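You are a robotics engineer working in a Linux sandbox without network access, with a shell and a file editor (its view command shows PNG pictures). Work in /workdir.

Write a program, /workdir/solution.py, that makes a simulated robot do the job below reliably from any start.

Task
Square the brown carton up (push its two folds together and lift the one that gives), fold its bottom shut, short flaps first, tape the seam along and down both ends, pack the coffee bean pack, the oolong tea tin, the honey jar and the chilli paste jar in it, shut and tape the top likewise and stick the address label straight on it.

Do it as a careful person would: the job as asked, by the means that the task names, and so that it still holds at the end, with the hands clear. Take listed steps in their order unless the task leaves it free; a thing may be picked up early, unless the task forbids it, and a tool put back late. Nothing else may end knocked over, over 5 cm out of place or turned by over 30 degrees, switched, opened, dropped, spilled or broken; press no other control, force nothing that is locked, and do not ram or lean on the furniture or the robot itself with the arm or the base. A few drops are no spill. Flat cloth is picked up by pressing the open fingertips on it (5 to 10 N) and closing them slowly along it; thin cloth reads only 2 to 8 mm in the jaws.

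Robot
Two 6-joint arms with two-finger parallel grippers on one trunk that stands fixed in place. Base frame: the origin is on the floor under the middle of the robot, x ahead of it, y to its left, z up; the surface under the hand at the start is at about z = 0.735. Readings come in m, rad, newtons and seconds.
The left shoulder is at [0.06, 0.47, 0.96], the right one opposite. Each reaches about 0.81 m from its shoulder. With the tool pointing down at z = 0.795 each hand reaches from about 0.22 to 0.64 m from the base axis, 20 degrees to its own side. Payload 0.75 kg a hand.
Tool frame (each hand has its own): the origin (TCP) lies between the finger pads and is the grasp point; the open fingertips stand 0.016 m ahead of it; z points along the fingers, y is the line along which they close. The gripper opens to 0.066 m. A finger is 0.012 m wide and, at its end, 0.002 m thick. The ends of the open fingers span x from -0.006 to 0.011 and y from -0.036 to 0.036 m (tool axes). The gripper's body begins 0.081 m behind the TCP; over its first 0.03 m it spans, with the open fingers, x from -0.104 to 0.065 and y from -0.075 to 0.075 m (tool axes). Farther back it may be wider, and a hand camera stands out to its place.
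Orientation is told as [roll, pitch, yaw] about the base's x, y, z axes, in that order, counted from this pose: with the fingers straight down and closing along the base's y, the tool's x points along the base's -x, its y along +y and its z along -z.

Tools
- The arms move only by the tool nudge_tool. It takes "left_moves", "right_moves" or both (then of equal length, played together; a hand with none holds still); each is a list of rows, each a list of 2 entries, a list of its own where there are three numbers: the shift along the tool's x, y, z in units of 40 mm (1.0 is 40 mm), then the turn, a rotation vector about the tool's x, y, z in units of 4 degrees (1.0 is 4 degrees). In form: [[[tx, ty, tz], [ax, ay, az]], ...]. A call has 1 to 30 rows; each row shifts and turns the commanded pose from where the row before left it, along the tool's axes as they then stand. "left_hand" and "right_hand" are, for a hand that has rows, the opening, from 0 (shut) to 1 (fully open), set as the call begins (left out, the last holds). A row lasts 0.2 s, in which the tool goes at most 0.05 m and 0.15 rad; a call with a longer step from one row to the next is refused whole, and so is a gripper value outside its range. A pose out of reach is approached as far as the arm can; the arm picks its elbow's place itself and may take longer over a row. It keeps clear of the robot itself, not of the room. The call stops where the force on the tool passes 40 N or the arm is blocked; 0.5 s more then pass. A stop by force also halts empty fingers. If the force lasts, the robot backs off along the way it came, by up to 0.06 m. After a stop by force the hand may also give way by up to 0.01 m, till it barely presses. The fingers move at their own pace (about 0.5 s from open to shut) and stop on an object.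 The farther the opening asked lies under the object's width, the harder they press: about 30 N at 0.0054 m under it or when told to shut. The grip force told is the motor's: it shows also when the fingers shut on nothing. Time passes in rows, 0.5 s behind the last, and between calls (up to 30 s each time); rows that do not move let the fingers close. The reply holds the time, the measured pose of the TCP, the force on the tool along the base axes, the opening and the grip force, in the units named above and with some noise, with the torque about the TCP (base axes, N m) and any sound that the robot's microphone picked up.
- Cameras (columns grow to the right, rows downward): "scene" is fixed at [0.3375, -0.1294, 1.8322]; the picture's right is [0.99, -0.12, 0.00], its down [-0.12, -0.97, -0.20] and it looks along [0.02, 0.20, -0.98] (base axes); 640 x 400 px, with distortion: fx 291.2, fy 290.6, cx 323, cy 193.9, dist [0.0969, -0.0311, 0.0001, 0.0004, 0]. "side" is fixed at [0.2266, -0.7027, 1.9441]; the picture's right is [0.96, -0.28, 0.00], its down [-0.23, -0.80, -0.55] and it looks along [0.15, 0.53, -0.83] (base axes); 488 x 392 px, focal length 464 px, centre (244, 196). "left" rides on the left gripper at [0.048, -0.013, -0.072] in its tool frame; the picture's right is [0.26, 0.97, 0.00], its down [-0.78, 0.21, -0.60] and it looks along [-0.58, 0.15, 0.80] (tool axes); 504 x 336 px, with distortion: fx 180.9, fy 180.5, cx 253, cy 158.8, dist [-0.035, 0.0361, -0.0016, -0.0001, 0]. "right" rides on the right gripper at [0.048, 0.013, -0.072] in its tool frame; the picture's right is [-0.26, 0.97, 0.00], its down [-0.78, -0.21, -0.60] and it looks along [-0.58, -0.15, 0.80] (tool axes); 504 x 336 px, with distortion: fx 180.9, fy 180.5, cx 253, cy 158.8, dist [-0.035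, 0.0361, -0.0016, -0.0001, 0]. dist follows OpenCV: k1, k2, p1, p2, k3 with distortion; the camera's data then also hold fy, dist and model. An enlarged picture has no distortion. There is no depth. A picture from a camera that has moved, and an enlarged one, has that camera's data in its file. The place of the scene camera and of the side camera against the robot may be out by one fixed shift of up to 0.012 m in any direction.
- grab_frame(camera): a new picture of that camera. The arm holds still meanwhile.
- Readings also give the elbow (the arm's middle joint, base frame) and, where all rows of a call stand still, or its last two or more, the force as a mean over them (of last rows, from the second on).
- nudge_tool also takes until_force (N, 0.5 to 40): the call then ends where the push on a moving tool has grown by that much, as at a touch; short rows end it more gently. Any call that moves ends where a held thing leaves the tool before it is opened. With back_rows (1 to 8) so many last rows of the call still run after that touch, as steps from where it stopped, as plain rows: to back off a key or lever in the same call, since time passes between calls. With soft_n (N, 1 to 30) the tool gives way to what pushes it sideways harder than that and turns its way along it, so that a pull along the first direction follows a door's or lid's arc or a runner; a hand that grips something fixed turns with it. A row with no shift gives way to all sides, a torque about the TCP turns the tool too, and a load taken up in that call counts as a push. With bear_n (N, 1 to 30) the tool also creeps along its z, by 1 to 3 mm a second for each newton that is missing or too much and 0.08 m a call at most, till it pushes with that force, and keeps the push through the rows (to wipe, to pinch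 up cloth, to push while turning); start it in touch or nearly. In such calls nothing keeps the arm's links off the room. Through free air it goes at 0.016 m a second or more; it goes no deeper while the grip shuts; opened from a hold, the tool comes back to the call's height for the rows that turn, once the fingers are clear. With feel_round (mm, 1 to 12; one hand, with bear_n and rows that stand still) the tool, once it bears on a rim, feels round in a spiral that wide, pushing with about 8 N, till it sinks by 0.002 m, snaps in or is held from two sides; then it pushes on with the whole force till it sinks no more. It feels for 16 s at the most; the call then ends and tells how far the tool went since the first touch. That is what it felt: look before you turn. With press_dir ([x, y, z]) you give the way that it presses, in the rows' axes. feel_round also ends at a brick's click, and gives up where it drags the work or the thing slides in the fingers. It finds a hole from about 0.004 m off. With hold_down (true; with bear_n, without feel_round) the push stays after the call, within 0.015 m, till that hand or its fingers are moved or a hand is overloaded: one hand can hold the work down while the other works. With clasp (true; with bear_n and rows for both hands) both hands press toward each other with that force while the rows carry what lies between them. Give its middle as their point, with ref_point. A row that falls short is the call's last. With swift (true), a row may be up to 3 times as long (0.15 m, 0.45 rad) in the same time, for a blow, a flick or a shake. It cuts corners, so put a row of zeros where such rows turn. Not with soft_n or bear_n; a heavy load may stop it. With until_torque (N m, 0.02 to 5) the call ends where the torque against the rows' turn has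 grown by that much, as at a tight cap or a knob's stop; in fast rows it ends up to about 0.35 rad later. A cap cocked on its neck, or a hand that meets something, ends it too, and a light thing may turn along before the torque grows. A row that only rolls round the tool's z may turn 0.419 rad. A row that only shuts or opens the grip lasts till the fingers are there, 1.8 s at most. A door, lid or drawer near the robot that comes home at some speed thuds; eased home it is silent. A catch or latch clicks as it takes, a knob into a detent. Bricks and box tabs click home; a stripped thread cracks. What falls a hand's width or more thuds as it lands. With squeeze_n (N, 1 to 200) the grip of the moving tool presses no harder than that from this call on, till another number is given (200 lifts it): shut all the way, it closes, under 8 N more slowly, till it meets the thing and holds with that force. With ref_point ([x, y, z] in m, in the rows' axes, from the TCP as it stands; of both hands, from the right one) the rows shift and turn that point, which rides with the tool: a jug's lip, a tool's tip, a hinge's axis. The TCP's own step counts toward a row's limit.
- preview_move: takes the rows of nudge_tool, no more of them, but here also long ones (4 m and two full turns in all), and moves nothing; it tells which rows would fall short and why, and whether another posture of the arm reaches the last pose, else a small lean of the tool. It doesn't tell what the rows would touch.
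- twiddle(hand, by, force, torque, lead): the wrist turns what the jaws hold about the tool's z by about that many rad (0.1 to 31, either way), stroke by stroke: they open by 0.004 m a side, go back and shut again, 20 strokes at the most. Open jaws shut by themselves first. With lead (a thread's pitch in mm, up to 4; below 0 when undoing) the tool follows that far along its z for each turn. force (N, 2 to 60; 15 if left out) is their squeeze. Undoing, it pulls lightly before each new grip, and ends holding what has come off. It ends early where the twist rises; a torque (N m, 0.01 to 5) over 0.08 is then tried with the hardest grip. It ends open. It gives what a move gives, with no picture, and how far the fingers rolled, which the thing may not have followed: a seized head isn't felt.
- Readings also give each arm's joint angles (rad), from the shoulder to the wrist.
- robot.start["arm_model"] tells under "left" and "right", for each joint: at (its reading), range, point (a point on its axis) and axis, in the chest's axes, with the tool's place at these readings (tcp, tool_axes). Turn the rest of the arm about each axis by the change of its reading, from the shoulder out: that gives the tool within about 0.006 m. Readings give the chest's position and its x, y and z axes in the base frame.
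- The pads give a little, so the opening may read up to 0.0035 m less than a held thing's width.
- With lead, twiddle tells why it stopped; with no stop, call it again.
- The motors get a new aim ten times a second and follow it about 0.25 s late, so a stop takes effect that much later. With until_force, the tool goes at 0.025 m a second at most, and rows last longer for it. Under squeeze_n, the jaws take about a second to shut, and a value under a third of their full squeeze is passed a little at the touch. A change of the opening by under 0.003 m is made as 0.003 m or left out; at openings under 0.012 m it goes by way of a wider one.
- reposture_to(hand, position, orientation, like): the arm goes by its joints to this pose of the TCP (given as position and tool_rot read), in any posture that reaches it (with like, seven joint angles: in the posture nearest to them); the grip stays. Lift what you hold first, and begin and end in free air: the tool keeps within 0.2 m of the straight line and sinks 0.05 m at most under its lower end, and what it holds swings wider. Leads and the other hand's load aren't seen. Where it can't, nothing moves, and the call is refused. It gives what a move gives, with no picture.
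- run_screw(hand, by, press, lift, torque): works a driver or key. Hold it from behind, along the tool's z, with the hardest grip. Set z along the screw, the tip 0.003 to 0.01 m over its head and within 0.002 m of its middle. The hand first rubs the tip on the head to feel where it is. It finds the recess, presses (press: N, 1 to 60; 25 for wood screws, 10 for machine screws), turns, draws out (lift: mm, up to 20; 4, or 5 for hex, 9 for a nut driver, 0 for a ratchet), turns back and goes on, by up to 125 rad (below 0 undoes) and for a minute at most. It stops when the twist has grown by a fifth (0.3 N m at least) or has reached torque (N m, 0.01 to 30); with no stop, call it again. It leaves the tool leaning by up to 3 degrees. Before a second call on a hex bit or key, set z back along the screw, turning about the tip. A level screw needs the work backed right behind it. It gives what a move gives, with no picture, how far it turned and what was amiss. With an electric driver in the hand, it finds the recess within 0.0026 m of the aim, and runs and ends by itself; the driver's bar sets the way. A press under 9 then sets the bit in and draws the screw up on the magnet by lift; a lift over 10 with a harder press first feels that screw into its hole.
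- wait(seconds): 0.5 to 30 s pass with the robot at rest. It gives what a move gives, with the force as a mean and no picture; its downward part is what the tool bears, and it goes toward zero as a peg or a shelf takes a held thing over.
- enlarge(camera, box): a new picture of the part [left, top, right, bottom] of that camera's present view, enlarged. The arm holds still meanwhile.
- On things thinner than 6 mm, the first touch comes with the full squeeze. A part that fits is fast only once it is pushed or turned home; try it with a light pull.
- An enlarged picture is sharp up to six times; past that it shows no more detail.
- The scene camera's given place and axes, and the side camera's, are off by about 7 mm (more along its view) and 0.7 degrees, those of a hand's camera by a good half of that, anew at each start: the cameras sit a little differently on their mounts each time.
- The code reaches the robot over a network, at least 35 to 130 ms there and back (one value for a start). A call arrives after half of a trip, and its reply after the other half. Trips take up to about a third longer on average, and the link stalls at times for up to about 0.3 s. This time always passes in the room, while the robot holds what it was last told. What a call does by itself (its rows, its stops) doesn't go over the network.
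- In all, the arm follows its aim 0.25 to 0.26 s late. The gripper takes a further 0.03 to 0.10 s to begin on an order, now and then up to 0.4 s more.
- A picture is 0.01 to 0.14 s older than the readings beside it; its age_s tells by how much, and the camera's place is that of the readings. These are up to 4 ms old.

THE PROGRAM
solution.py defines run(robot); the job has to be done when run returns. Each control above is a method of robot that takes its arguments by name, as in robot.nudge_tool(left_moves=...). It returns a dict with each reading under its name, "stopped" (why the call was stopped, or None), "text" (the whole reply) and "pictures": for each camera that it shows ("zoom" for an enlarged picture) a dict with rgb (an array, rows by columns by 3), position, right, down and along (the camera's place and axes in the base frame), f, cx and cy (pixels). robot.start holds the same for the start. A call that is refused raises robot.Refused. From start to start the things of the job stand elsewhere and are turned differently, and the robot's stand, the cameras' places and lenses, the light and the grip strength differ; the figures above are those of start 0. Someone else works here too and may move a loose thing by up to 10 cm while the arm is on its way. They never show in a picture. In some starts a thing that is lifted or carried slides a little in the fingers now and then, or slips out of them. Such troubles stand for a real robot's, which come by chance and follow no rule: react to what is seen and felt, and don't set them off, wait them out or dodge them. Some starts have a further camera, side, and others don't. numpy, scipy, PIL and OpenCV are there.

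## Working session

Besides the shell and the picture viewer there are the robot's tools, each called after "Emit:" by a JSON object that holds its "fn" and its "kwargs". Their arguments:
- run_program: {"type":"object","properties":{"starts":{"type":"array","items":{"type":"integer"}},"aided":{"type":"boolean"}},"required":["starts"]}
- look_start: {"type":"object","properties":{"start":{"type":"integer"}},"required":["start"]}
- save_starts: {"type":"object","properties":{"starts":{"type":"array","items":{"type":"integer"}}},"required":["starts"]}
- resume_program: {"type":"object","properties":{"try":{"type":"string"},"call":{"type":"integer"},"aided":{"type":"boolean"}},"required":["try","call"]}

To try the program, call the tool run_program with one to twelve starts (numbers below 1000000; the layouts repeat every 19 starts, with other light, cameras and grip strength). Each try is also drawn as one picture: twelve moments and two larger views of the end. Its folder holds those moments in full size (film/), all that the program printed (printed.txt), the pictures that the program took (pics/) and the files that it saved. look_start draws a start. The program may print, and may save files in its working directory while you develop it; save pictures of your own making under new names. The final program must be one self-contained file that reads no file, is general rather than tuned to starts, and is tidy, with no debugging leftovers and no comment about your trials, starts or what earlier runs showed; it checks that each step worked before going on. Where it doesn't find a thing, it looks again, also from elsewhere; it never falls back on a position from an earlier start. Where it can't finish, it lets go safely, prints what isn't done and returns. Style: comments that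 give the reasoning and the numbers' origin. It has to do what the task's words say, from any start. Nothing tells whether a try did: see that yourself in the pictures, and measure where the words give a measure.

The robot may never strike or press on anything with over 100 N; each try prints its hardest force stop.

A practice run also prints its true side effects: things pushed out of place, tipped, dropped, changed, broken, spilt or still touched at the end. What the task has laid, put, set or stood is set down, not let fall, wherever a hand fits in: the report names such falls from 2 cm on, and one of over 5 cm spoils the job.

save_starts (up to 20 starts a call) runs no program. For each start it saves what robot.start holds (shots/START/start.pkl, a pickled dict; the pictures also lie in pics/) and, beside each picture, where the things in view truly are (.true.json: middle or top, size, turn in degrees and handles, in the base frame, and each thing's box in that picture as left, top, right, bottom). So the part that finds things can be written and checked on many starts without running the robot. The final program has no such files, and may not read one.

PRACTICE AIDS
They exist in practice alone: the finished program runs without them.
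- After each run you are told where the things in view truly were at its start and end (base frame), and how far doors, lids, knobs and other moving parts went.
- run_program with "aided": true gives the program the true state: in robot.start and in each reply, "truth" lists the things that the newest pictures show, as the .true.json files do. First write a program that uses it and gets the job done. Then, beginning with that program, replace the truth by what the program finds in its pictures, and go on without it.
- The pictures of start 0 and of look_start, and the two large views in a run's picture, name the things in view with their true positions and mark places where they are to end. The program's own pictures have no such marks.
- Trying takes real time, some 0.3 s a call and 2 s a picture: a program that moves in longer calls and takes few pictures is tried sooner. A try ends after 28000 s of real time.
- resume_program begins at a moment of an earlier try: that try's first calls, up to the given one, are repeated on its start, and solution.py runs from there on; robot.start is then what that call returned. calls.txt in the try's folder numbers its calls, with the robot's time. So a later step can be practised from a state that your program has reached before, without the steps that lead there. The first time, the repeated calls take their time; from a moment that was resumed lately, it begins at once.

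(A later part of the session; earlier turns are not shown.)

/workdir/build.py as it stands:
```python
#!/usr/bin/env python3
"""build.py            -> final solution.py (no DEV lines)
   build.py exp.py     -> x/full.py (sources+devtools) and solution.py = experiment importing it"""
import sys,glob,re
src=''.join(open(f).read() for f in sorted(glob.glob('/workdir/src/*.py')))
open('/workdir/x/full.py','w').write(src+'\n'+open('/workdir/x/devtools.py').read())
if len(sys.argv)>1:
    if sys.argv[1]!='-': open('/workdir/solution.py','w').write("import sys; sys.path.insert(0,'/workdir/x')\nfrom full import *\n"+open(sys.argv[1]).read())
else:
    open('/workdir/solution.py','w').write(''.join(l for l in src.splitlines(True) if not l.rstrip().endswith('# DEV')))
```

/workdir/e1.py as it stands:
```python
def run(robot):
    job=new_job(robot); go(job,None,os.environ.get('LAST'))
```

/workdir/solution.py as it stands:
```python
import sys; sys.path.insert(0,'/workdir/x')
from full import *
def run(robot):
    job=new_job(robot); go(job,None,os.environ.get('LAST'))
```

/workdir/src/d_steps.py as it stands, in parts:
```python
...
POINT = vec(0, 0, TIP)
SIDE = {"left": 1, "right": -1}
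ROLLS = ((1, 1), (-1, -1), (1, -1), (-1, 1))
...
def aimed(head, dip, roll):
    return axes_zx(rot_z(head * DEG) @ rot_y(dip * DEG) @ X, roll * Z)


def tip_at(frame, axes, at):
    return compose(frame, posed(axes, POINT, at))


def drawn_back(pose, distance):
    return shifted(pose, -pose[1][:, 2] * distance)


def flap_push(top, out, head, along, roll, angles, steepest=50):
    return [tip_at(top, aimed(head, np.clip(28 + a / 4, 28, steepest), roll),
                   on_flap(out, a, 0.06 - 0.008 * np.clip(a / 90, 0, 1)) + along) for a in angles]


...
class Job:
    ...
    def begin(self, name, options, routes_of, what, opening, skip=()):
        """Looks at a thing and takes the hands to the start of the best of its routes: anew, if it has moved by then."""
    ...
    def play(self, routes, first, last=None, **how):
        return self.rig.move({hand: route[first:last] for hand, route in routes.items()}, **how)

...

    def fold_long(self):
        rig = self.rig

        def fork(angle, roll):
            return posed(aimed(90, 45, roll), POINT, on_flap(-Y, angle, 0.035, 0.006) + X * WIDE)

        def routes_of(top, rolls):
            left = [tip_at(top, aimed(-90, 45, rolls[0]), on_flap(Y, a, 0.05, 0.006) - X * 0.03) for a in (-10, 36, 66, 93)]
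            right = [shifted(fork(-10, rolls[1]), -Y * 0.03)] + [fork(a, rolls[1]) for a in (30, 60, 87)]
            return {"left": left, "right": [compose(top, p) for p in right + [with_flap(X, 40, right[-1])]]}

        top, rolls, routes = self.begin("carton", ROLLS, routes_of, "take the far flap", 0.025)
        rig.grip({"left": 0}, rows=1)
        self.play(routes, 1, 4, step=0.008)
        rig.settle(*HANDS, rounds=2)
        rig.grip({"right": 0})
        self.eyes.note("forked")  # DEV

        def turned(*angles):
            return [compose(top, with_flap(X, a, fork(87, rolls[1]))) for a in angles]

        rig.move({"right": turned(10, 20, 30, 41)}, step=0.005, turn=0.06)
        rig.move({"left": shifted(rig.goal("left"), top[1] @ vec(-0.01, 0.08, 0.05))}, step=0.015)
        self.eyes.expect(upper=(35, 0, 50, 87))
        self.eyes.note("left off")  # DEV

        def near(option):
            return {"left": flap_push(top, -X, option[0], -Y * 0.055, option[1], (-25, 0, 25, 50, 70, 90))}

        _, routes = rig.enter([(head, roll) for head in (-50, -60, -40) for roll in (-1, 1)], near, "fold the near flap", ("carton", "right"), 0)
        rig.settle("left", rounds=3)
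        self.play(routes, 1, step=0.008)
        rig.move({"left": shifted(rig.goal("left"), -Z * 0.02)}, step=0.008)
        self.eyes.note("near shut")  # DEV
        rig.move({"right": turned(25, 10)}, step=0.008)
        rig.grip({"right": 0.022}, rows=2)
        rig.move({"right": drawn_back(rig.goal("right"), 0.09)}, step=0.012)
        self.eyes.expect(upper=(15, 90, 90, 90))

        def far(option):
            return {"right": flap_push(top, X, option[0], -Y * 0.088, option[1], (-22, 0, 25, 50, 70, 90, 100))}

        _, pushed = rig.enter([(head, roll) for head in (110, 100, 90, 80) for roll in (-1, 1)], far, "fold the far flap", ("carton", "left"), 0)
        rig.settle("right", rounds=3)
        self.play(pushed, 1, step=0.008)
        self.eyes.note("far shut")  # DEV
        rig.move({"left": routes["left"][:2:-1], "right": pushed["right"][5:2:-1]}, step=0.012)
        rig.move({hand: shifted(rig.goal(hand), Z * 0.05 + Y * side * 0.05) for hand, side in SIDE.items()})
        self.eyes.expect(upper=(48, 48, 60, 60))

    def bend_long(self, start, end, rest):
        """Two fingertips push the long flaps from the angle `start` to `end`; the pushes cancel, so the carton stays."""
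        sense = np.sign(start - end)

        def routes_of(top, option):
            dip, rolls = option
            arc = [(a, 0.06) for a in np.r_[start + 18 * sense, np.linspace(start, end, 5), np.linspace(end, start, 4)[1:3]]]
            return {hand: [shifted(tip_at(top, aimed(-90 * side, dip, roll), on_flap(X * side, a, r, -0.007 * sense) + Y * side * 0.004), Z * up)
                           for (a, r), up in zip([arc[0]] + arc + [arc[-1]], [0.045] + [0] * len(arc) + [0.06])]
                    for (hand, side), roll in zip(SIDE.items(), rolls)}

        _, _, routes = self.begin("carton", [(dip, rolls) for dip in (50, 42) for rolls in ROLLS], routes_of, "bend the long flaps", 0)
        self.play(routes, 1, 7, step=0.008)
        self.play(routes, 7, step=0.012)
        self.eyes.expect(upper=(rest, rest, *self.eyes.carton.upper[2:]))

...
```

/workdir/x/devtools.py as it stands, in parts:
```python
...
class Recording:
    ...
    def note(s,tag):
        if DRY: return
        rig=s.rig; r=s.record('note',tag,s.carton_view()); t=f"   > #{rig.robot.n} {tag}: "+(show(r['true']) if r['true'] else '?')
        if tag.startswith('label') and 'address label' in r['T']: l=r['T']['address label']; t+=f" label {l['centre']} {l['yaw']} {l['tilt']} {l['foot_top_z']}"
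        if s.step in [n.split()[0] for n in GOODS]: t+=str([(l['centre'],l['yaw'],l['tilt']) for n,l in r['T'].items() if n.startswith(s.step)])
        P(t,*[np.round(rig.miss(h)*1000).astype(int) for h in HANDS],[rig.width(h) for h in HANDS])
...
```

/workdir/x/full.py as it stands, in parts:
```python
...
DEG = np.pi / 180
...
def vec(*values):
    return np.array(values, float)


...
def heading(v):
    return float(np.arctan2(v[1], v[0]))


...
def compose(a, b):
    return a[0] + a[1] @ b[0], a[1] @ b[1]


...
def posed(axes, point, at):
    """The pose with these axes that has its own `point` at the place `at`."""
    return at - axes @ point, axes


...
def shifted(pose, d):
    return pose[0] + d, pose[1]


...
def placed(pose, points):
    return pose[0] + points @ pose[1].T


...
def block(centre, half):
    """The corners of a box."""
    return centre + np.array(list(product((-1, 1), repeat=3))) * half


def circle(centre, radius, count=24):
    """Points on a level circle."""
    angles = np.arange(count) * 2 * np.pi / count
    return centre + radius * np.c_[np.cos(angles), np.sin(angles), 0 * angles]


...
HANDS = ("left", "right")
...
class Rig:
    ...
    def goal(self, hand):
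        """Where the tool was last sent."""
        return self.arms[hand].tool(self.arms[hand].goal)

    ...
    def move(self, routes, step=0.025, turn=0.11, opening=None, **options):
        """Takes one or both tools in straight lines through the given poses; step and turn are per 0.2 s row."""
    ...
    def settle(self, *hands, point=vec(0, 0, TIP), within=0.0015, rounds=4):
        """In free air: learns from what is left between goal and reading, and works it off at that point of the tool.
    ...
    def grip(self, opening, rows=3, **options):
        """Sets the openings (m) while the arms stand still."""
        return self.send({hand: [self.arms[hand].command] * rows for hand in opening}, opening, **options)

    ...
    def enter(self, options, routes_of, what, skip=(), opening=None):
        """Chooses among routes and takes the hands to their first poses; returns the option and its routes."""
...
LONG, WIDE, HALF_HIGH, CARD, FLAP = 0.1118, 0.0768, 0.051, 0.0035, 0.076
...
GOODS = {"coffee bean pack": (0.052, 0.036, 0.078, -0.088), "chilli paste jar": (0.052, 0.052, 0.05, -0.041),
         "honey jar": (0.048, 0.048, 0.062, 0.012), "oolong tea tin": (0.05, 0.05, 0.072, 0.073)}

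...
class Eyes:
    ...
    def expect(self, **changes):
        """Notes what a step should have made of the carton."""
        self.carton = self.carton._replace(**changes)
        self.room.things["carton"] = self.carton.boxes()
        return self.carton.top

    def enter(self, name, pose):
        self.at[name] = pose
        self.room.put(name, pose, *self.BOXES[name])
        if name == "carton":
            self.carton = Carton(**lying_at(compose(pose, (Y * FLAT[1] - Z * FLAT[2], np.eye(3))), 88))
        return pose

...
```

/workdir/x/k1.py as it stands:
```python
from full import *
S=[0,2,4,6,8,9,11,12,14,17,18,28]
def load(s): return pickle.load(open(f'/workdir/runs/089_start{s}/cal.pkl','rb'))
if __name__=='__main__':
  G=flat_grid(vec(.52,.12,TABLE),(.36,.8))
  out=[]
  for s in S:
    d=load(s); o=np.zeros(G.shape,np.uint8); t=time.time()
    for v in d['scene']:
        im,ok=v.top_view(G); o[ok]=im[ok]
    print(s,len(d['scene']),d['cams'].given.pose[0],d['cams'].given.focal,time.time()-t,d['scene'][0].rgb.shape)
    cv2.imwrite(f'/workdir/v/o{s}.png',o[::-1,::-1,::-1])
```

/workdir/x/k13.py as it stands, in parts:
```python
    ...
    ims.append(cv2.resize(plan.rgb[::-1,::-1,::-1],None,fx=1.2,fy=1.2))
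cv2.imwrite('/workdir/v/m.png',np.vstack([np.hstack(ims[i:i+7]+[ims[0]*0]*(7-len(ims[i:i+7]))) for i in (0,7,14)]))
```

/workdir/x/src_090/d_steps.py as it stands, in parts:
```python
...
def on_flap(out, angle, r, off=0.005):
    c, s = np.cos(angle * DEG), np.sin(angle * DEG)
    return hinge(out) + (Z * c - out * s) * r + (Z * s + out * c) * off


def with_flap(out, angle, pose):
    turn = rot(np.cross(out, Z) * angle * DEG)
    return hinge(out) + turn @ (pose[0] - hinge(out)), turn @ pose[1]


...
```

```bash
cd /workdir; cat x/maps.py x/k15.py x/k12.py; ls runs | tail -5; ls x/cache
```

```text
import os,sys; os.environ['DRY']='1'
from full import *
import full,io,contextlib
full.P=lambda *a:None; full.explain=lambda *a:None
M=[]; full.log_choice=lambda what,best: M.append((best[0] if best[1] else -1,what))
def trial(step,x,y,z,upper=(0,0,0,0)):
    rig=Rig(Counted(Fake(7))); eyes=DevEyes(rig); job=eyes.job=Job(rig,eyes); eyes.corner=vec(.2,.7,TABLE); job.park(*HANDS)
    eyes.carton=Carton((vec(x,y,z),np.eye(3)),0,upper,(0,)*4 if z>.9 else (90,)*4); eyes.expect(); M.clear()
    try: step(job,vec(x,y,z))
    except Trouble as e: return '  -'+str(e).split()[-2][0]+' '
    return ' %.1f '%min(m for m,w in M)
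def strip(phi):
    def f(job,p):
        os.environ['PHI']=str(phi); job.hold(); job.grasp=GUN_GRASP; job.feel_gun(); job.strip()
    return f
def lying(f):
    def g(job,p): job.eyes.expect(**lying_at((vec(p[0],p[1]+.111,TABLE),np.eye(3)),0)); f(job,p)
    return g
def pack(job,p):
    for n in GOODS: job.eyes.enter(n,(vec(.42,p[1]+.36,TRAY_FLOOR),np.eye(3))); job.pack(n)
def label(job,p): job.eyes.enter('label',(vec(.45,-.35,.81),np.eye(3))); job.stick_label()
STEPS={'short':(lambda j,p:j.fold_short(),(.912,.838),(0,)*4),'long':(lambda j,p:j.fold_long(),(.912,.838),(0,0,46,46)),
 'strip15':(strip(15),(.912,.838),(48,48,60,60)),'strip40':(strip(40),(.912,.838),(48,48,60,60)),
 'turn':(lambda j,p:j.turn_round((p,np.eye(3))),(.912,.838),(90,)*4),'lay':(lambda j,p:j.lay_down(vec(.47,p[1],0)),(.912,),(90,)*4),
 'up':(lying(lambda j,p:j.stand_up(p[2])),(.912,.838),(0,)*4),'carry':(lambda j,p:j.carry((p,np.eye(3)),-70*(p[2]<.9)),(.912,.838),(0,)*4),
 'bend':(lambda j,p:j.bend_long(0,-70,-26),(.838,),(0,0,-32,-32)),'pack':(pack,(.838,),(-26,-26,-32,-32)),'label':(label,(.838,),(90,)*4)}
YS=(-.08,-.04,0,.04,.08,.12,.16)
for name in sys.argv[1:] or STEPS:
    f,zs,up=STEPS[name]; print(name,zs,'y',YS)
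    for x in (.34,.38,.42,.46,.5): print(x,' | '.join(''.join(trial(f,x,y,z,up) for y in YS) for z in zs),flush=True)
from k12 import *
import full
full.P=lambda *a:None
for s in ALL[:-1]:
    V=views(s); e=Eyes.__new__(Eyes); e.room=Room(); e.cameras=type('C',(),{'survey':lambda _:V})(); e.at={}
    e.take_stock(); pickle.dump((e.room.things,e.at,e.corner,e.carton),open(f'/workdir/x/lay/{s}.pkl','wb')); print(s,e.corner[:2],'leaflet' in e.room.things,end='; ')
for s in (1,3,10,13,15,16):
    job=pickle.load(open(f'/workdir/runs/090_start{s}/ready.pkl','rb'))[0]; c=job.eyes.cameras
    pickle.dump((c.scene_error,c.mount_error,{h:(job.rig.arms[h].offset,job.rig.arms[h].base) for h in HANDS}),open('/workdir/x/cache/%s.pkl'%'_'.join('%.4f'%v for v in c.given.pose[0]),'wb'))
from k1 import *
import glob
def pic(f):
    d=json.load(open(f[:-4]+'.json')); d['rgb']=cv2.imread(f)[:,:,::-1].copy(); return d
def views(s):
    "survey views of any of the starts of runs 089/090"
    if s in S: return load(s)['scene']
    fs=sorted(glob.glob(f'/workdir/runs/090_start{s}/pics/0[01]*_zoom.png'))
    return [View(p,camera_pose(p)) for p in map(pic,fs)]
ALL=sorted(S+[1,3,5,7,10,13,15,16])
if __name__=='__main__':
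  ims=[]
  for s in ALL:
    V=views(s); table=Plan(V,vec(.52,.12,TABLE),(.36,.8)); wood=wood_tints(Plan(V,vec(.48,.1,TABLE),(.17,.5))); edge=find_edge(table,wood)
    seen=Colours(table.rgb,wood); rows=(table.grid[:,0,0]>edge+.01)&(table.grid[:,0,0]<edge+.2)
    top=((np.abs(seen.yellow)<.12)&(np.abs(seen.warm)<.15)&(seen.light>-.6)&table.shown)[rows].mean(0)
    i=np.nonzero(top>.3)[0].max(); left=table.grid[0,i,1]; j=np.nonzero(top>.3)[0].min()
    lab=find_label(V,wood,vec(.47,-.25),(.26,.32))[1][0]
    print(s,'edge %.3f left %.3f right %.3f'%(edge,left,table.grid[0,j,1]),'label',lab[:2],'cam-corner',np.round(V[0].pose[0]-vec(edge,left,0),2))
    p=Plan(V,vec(edge+.25,left+.05,TABLE),(.3,.25)); im=p.rgb[::-1,::-1,::-1].copy()
    for k in range(0,601,100): cv2.line(im,(0,k+50),(500,k+50),(0,255,0),1); cv2.line(im,(k,0),(k,600),(0,255,0),1)
    c=p.pixels(V[0].pose[0]*vec(1,1,0)+Z*TABLE); cv2.imwrite(f'/tmp/p{s}.png',im)
090_start15
090_start16
090_start3
090_start5
090_start7
0.1092_0.0113_1.7729.pkl
0.1714_0.2415_1.8485.pkl
0.1937_0.2452_1.7414.pkl
0.2055_0.1473_1.8063.pkl
0.2383_0.1510_1.7848.pkl
0.3945_0.4052_2.1311.pkl
```

```bash
cd /workdir; ./build.py e1.py; time ./dry $(seq 0 18) 2>&1 | cut -c1-330
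```

```text
layout 0 sim 945 s cpu 11 s take the far flap 0.95; pack the chilli paste jar 0.53; pack the honey jar 0.97
WHY take the label -9.00 (42, 1) | right no track [0.07, 0.17, 0.17, 0.03]
TROUBLE label there is no room or reach to take the label
layout 1 sim 857 s cpu 11 s stand the carton up 0.77; carry the carton 0.88; pack the coffee bean pack 0.88; pack the chilli paste jar 0.53; pack the honey jar 0.96; take the label 0.0 None
WHY square the carton -0.10 ((0.08000000000000002), (0.03, 0.03), 1, (-1, 22, 25)) | left slack 0.31 @9/23 coffee 0@2 b14 tray 1@2 b1 | right slack 0.42 @2/19 gun -1@2 b3
TROUBLE square there is no room or reach to square the carton
layout 2 sim 8 s cpu 2 s square the carton 0.0 None
WHY square the carton -0.37 ((0.06500000000000002), (-0.03, -0.03), 1, (1, 5, 25)) | left slack 0.40 @16/23 chilli 8@18 b14 | right slack 0.48 @18/19 gun -4@2 b8
TROUBLE square there is no room or reach to square the carton
layout 4 sim 7 s cpu 1 s square the carton 0.0 None
TROUBLE end the left arm finds no free way
layout 3 sim 924 s cpu 13 s square the carton 0.04; lay the carton down 0.49 30; carry the carton 0.53; pack the coffee bean pack 0.88; pack the chilli paste jar 0.53; pack the honey jar 0.96; take the label 0.07
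layout 5 sim 959 s cpu 11 s take the far flap 0.98; take the tape gun 0.51 0; take the tape gun 0.51 0; pack the coffee bean pack 0.92; pack the chilli paste jar 0.53; pack the honey jar 0.96; take the tape gun 0.51 0; take the tape gun 0.51 0
WHY square the carton -0.14 ((0.09500000000000001), (-0.03, -0.03), 1, (1, 35, 25)) | left slack 0.54 @16/23 coffee 4@2 b13 oolong -2@12 b14 tray 3@2 b2 | right slack 0.21 @19/20 
TROUBLE square there is no room or reach to square the carton
layout 6 sim 5 s cpu 2 s square the carton 0.0 None
WHY square the carton -0.27 ((0.08000000000000002), (0, 0), 1, (1, 35, 25)) | left slack 0.55 @16/23 oolong -2@11 b14 tray -3@2 b1
TROUBLE square there is no room or reach to square the carton
layout 8 sim 7 s cpu 1 s square the carton 0.0 None
WHY bend the long flaps -9.00 (42, (1, 1)) | left no track [0.51, 0.46, 0.4, 0.33, 0.24, 0.14, 0.02, 0.18, 0.3, 0.34]
TROUBLE splay there is no room or reach to bend the long flaps
layout 9 sim 439 s cpu 6 s square the carton 0.3; take the tape gun 0.73 0; put the tape gun back 0.65 0; take the tape gun 0.73 0; put the tape gun back 0.65 0; bend the long flaps 0.0 None
layout 7 sim 946 s cpu 12 s take the far flap 0.64; pack the chilli paste jar 0.69; pack the honey jar 0.97; take the far flap 0.88; fold the near flap 0.89
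WHY take the far flap -9.00 (1, 1) | right no track [0.52, 0.41, 0.36, 0.32, 0.1]
TROUBLE long2 there is no room or reach to take the far flap
layout 10 sim 631 s cpu 9 s take the far flap 0.42; fold the near flap 0.99; take the tape gun 0.19 0; take the tape gun 0.19 0; pack the chilli paste jar 0.69; pack the honey jar 0.97; take the far flap 0.0 None
layout 11 sim 943 s cpu 11 s square the carton 0.6; take the tape gun 0.81 0; put the tape gun back 0.71 0; take the tape gun 0.81 0; put the tape gun back 0.71 0; bend the long flaps 0.9; pack the coffee bean pack 0.8; pack the chilli paste jar 0.53; pack the honey jar 0.96; take the tape gun 0.81 0; put the tape gun back 0.71 
WHY take the far flap -9.00 (1, 1) | right no track [0.47, 0.22, 0.06, -0.01, 0.13]
TROUBLE long1 there is no room or reach to take the far flap
layout 13 sim 116 s cpu 3 s square the carton 0.64; take the far flap 0.0 None
WHY take the far flap -9.00 (1, 1) | right no track [0.48, 0.36, 0.3, 0.26, 0.06]
TROUBLE long2 there is no room or reach to take the far flap
layout 12 sim 630 s cpu 10 s take the far flap 0.4; fold the near flap 0.83; pack the coffee bean pack 0.57; pack the chilli paste jar 0.69; pack the honey jar 0.97; take the far flap 0.0 None
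WHY square the carton -0.00 ((0.08000000000000002), (-0.03, -0.03), 1, (1, 22, 25)) | left slack 0.50 @16/23 chilli 1@2 b4 tray -0@2 b1 | right slack 0.27 @18/19 gun 6@2 b8
TROUBLE square there is no room or reach to square the carton
layout 15 sim 7 s cpu 1 s square the carton 0.0 None
WHY pack the coffee bean pack -9.03 (30, 1, 0) | left no track [-9, -9, -9, -0.06, 0.85, 0.67, 0.39, 0.35, 0.3, 0.26, 0.25, 0.3, 0.64]
TROUBLE coffee there is no room or reach to pack the coffee bean pack
layout 14 sim 469 s cpu 4 s take the far flap 0.89; pack the coffee bean pack 0.0 None
WHY square the carton -0.27 ((0.06500000000000002), (-0.03, -0.03), 1, (1, 22, 25)) | left slack 0.48 @16/23 honey  -3@2 b13
TROUBLE square there is no room or reach to square the carton
layout 16 sim 8 s cpu 1 s square the carton 0.0 None
WHY square the carton -0.15 ((0.08000000000000002), (-0.03, -0.03), 1, (1, 5, 25)) | right slack 0.36 @18/19 gun -2@2 b8
TROUBLE square there is no room or reach to square the carton
layout 17 sim 7 s cpu 2 s square the carton 0.0 None
WHY square the carton -1.03 ((0.08000000000000002), (-0.03, -0.03), 1, (-1, 22, 25)) | right slack 0.28 @18/19 gun -12@2 b3
TROUBLE square there is no room or reach to square the carton
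layout 18 sim 7 s cpu 1 s square the carton 0.0 None
real	1m5.971s
user	2m8.578s
sys	0m1.101s
```

View /workdir/start0/pics/000_scene.png

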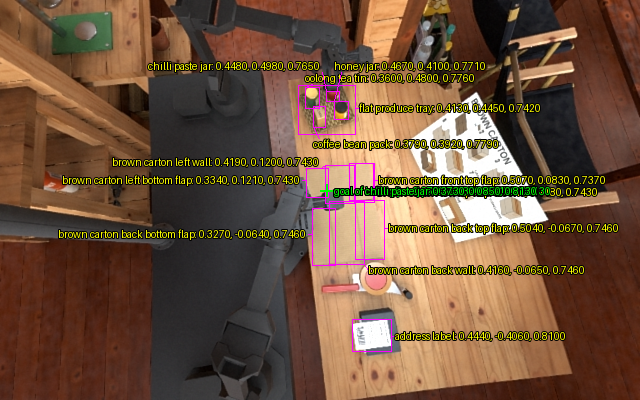

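```bash
cd /workdir/x; cat > lays.py <<'E'
from full import *
ims=[]
for L in range(19):
    things,at,corner,carton=pickle.load(open(f'lay/{L}.pkl','rb'))
    im=np.full((240,520,3),255,np.uint8); px=lambda p:np.int32(np.c_[(0.78-p[...,1])*400,(0.75-p[...,0])*400])
    for v in np.arange(-.5,.8,.1): cv2.line(im,tuple(px(vec(0,v,0)[None])[0]),tuple(px(vec(1,v,0)[None])[0]),(150,150,150) if abs(v)<.01 else (230,230,230))
    for v in np.arange(.2,.8,.1): cv2.line(im,tuple(px(vec(v,-1,0)[None])[0]),tuple(px(vec(v,1,0)[None])[0]),(150,150,150) if abs(v-.4)<.01 else (230,230,230))
    for n,bs in things.items():
        if n in('table','mast'): continue
        for pose,half,r in bs:
            if r>.9*half[0]: pts=circle(pose[0],half[0])
            else: pts=placed(pose,block(0,half))
            cv2.polylines(im,[cv2.convexHull(px(pts))],True,{'carton':(0,100,200),'gun':(0,0,255),'coffee bean pack':(0,160,0),'oolong tea tin':(0,200,200)}.get(n,(0,0,0)))
    cv2.line(im,tuple(px(corner[None])[0]),tuple(px(vec(corner[0],-1,0)[None])[0]),(255,0,0))
    cv2.putText(im,str(L),(480,25),0,.8,(0,0,0),2); cv2.rectangle(im,(0,0),(519,239),0); ims.append(im)
    f=at['carton']; print(L,'edge %.3f'%corner[0],'flat',f[0][:2],round(heading(f[1][:,0])/DEG),'gun',at['gun'][0][:2],round(heading(at['gun'][1][:,0])/DEG),'label',at['label'][0][:2],round(heading(at['label'][1][:,0])/DEG),'tray',things['tray'][0][0][0][:2])
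ims+=[ims[0]*0]*2
cv2.imwrite('/workdir/v/m.png',np.vstack([np.hstack(ims[i:i+3]) for i in range(0,21,3)]))
E
python3 lays.py
```

```text
0 edge 0.285 flat [0.4309 0.0127] 0 gun [ 0.507  -0.2291] -3 label [ 0.4611 -0.3931] 1 tray [0.419  0.4428]
1 edge 0.213 flat [ 0.3689 -0.0429] 2 gun [ 0.4577 -0.2832] -1 label [ 0.3846 -0.452 ] 0 tray [0.3775 0.404 ]
2 edge 0.270 flat [0.4154 0.0162] -6 gun [ 0.4905 -0.2338] 2 label [ 0.444 -0.392] 0 tray [0.394  0.3267]
3 edge 0.220 flat [ 0.3734 -0.0699] -1 gun [ 0.453  -0.3072] 2 label [ 0.3964 -0.471 ] 0 tray [0.4607 0.2555]
4 edge 0.211 flat [ 0.3755 -0.0282] 6 gun [ 0.4345 -0.2723] 5 label [ 0.386 -0.443] 0 tray [0.3755 0.3265]
5 edge 0.286 flat [0.4173 0.0099] -12 gun [ 0.5264 -0.2479] 1 label [ 0.4591 -0.3977] 0 tray [0.5037 0.4007]
6 edge 0.278 flat [0.4519 0.1582] 1 gun [ 0.5095 -0.0847] 3 label [ 0.4544 -0.2529] 1 tray [0.4272 0.4768]
7 edge 0.237 flat [0.3751 0.0583] -1 gun [ 0.4664 -0.1765] 4 label [ 0.4069 -0.3493] -1 tray [0.3962 0.461 ]
8 edge 0.214 flat [0.363  0.1077] -2 gun [ 0.4346 -0.1469] 1 label [ 0.3843 -0.2969] -1 tray [0.3542 0.4373]
9 edge 0.337 flat [ 0.5035 -0.0455] 6 gun [ 0.56  -0.312] 3 label [ 0.5178 -0.4788] 0 tray [0.5127 0.343 ]
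10 edge 0.257 flat [0.4307 0.1053] 1 gun [ 0.497  -0.1552] 1 label [ 0.4325 -0.3015] 0 tray [0.4145 0.534 ]
11 edge 0.315 flat [ 0.4866 -0.0637] 0 gun [ 0.5299 -0.3168] 2 label [ 0.482  -0.4739] 0 tray [0.544  0.3433]
12 edge 0.296 flat [0.4569 0.1505] -4 gun [ 0.5131 -0.121 ] 0 label [ 0.4743 -0.279 ] 0 tray [0.4882 0.5325]
13 edge 0.227 flat [0.3815 0.1851] -3 gun [ 0.4632 -0.0779] -2 label [ 0.397  -0.2366] 0 tray [0.373 0.577]
14 edge 0.249 flat [0.3922 0.0108] -5 gun [ 0.4811 -0.2305] -3 label [ 0.4199 -0.3852] 1 tray [0.5315 0.4527]
15 edge 0.288 flat [0.4514 0.0931] 3 gun [ 0.5066 -0.1595] 3 label [ 0.462  -0.3159] 0 tray [0.4767 0.4128]
16 edge 0.262 flat [0.4066 0.0625] -3 gun [ 0.4726 -0.1754] 1 label [ 0.4354 -0.3331] 0 tray [0.4827 0.3932]
17 edge 0.262 flat [0.4376 0.0108] 0 gun [ 0.4766 -0.2274] -4 label [ 0.4391 -0.4028] 1 tray [0.3827 0.3815]
18 edge 0.237 flat [0.3925 0.1021] 12 gun [ 0.4622 -0.1416] -1 label [ 0.4125 -0.3045] 0 tray [0.3912 0.4795]
```

View /workdir/v/m.png

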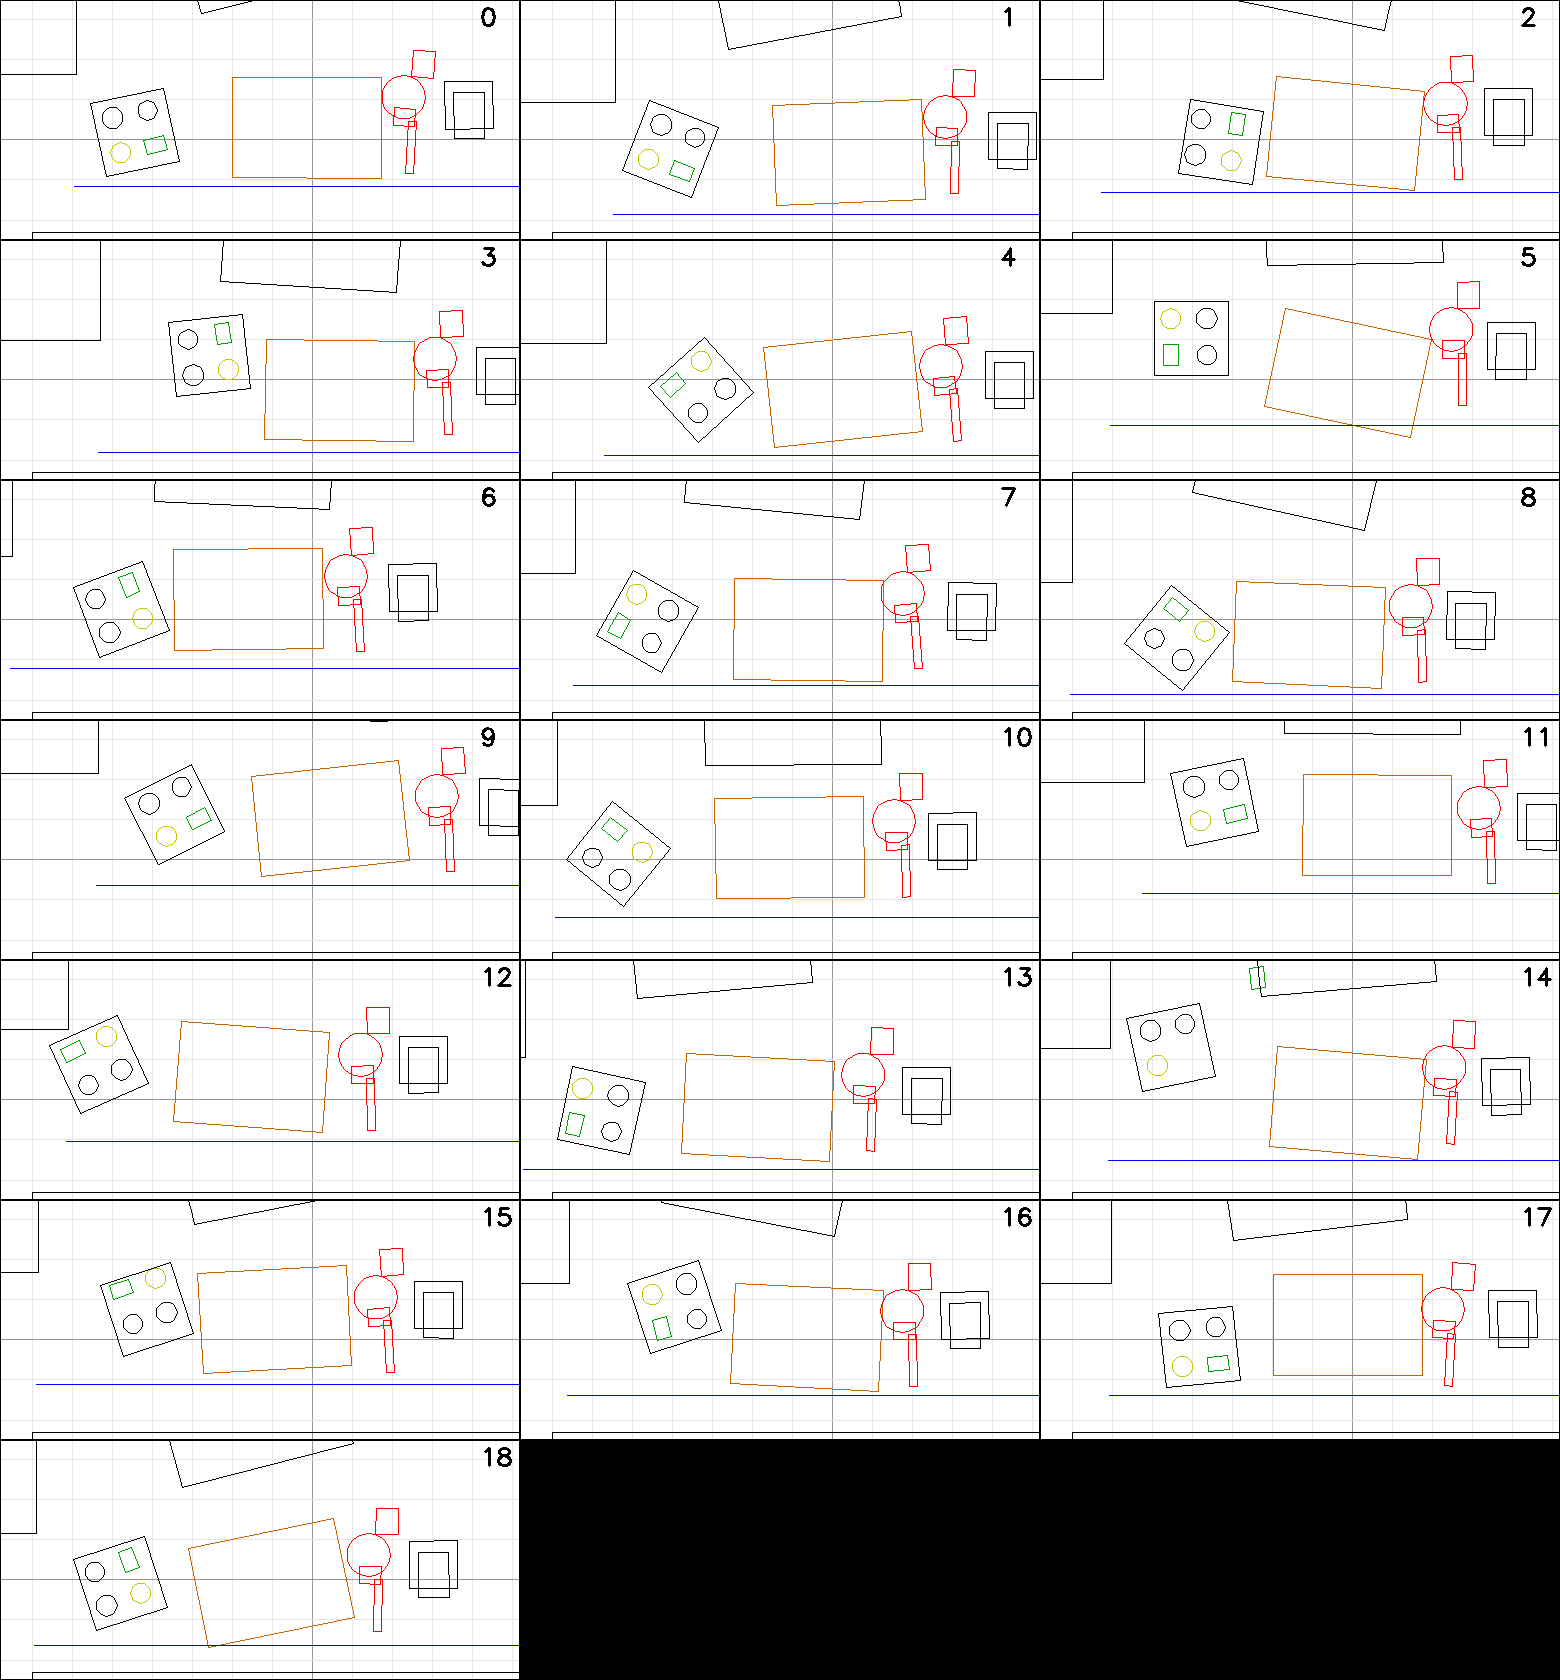

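```bash
cd /workdir; python3 - <<'E'
import re
s=open('src/d_steps.py').read()
a=s.index("    def fold_long(self):"); b=s.index("    def bend_long(")
new='''    def fold_long(self):
        rig = self.rig

        def fork(angle, roll):
            return posed(aimed(-90, 45, roll), POINT, on_flap(Y, angle, 0.035, 0.006) + X * WIDE)

        def routes_of(top, rolls):
            right = [tip_at(top, aimed(90, 45, rolls[1]), on_flap(-Y, a, 0.05, 0.006) - X * 0.03) for a in (-10, 36, 66, 93)]
            left = [shifted(fork(-10, rolls[0]), Y * 0.03)] + [fork(a, rolls[0]) for a in (30, 60, 87)]
            return {"left": [compose(top, p) for p in left + [with_flap(X, 40, left[-1])]], "right": right}

        top, rolls, routes = self.begin("carton", ROLLS, routes_of, "take the far flap", 0.025)
        rig.grip({"right": 0}, rows=1)
        self.play(routes, 1, 4, step=0.008)
        rig.settle(*HANDS, rounds=2)
        rig.grip({"left": 0})
        self.eyes.note("forked")  # DEV

        def turned(*angles):
            return [compose(top, with_flap(X, a, fork(87, rolls[0]))) for a in angles]

        rig.move({"left": turned(10, 20, 30, 41)}, step=0.005, turn=0.06)
        rig.move({"right": shifted(rig.goal("right"), top[1] @ vec(-0.01, -0.08, 0.05))}, step=0.015)
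        self.eyes.expect(upper=(35, 0, 87, 50))
        self.eyes.note("right off")  # DEV

        def near(option):
            return {"right": flap_push(top, -X, option[0], Y * 0.055, option[1], (-25, 0, 25, 50, 70, 90))}

        _, routes = rig.enter([(head, roll) for head in (50, 60, 40, 70) for roll in (-1, 1)], near, "fold the near flap", ("carton", "left"), 0)
        rig.settle("right", rounds=3)
        self.play(routes, 1, step=0.008)
        rig.move({"right": shifted(rig.goal("right"), -Z * 0.02)}, step=0.008)
        self.eyes.note("near shut")  # DEV
        rig.move({"left": turned(25, 10)}, step=0.008)
        rig.grip({"left": 0.022}, rows=2)
        rig.move({"left": drawn_back(rig.goal("left"), 0.09)}, step=0.012)
        self.eyes.expect(upper=(15, 90, 90, 90))

        def far(option):
            return {"left": flap_push(top, X, option[0], Y * 0.088, option[1], (-22, 0, 25, 50, 70, 90, 100))}

        _, pushed = rig.enter([(head, roll) for head in (-110, -100, -90, -80) for roll in (-1, 1)], far, "fold the far flap", ("carton", "right"), 0)
        rig.settle("left", rounds=3)
        self.play(pushed, 1, step=0.008)
        self.eyes.note("far shut")  # DEV
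        rig.move({"right": routes["right"][:2:-1], "left": pushed["left"][5:2:-1]}, step=0.012)
        rig.move({hand: shifted(rig.goal(hand), Z * 0.05 + Y * side * 0.05) for hand, side in SIDE.items()})
        self.eyes.expect(upper=(48, 48, 60, 60))

'''
s=s[:a]+new+s[b:]
open('src/d_steps.py','w').write(s)
E
./build.py -; cd x; sed -i 's/for x in (.34,.38,.42,.46,.5)/for x in (.38,.40,.42,.44,.46)/; s/YS=(.*/YS=(-.04,0,.04,.08,.12,.16)/' maps.py; time python3 maps.py long
```

```text
long (0.912, 0.838) y (-0.04, 0, 0.04, 0.08, 0.12, 0.16)
0.38  0.5  0.8  1.0  1.0  1.0   -n  |  0.4  0.6  0.9  1.0  1.0   -n 
0.4  0.6  0.9  1.0  1.0  0.8   -n  |  1.0  1.0  1.0  1.0  0.8   -n 
0.42  0.7  1.0  1.0  1.0  0.4   -n  |  1.0  1.0  1.0  1.0  0.6   -n 
0.44  0.8  1.0  1.0  1.0   -n   -n  |  0.9  1.0  1.0  1.0   -n   -n 
0.46  1.0  1.0  1.0  1.0   -n   -n  |  1.0  1.0  1.0  0.9   -n   -n 
real	0m16.290s
user	0m16.318s
sys	0m0.117s
```

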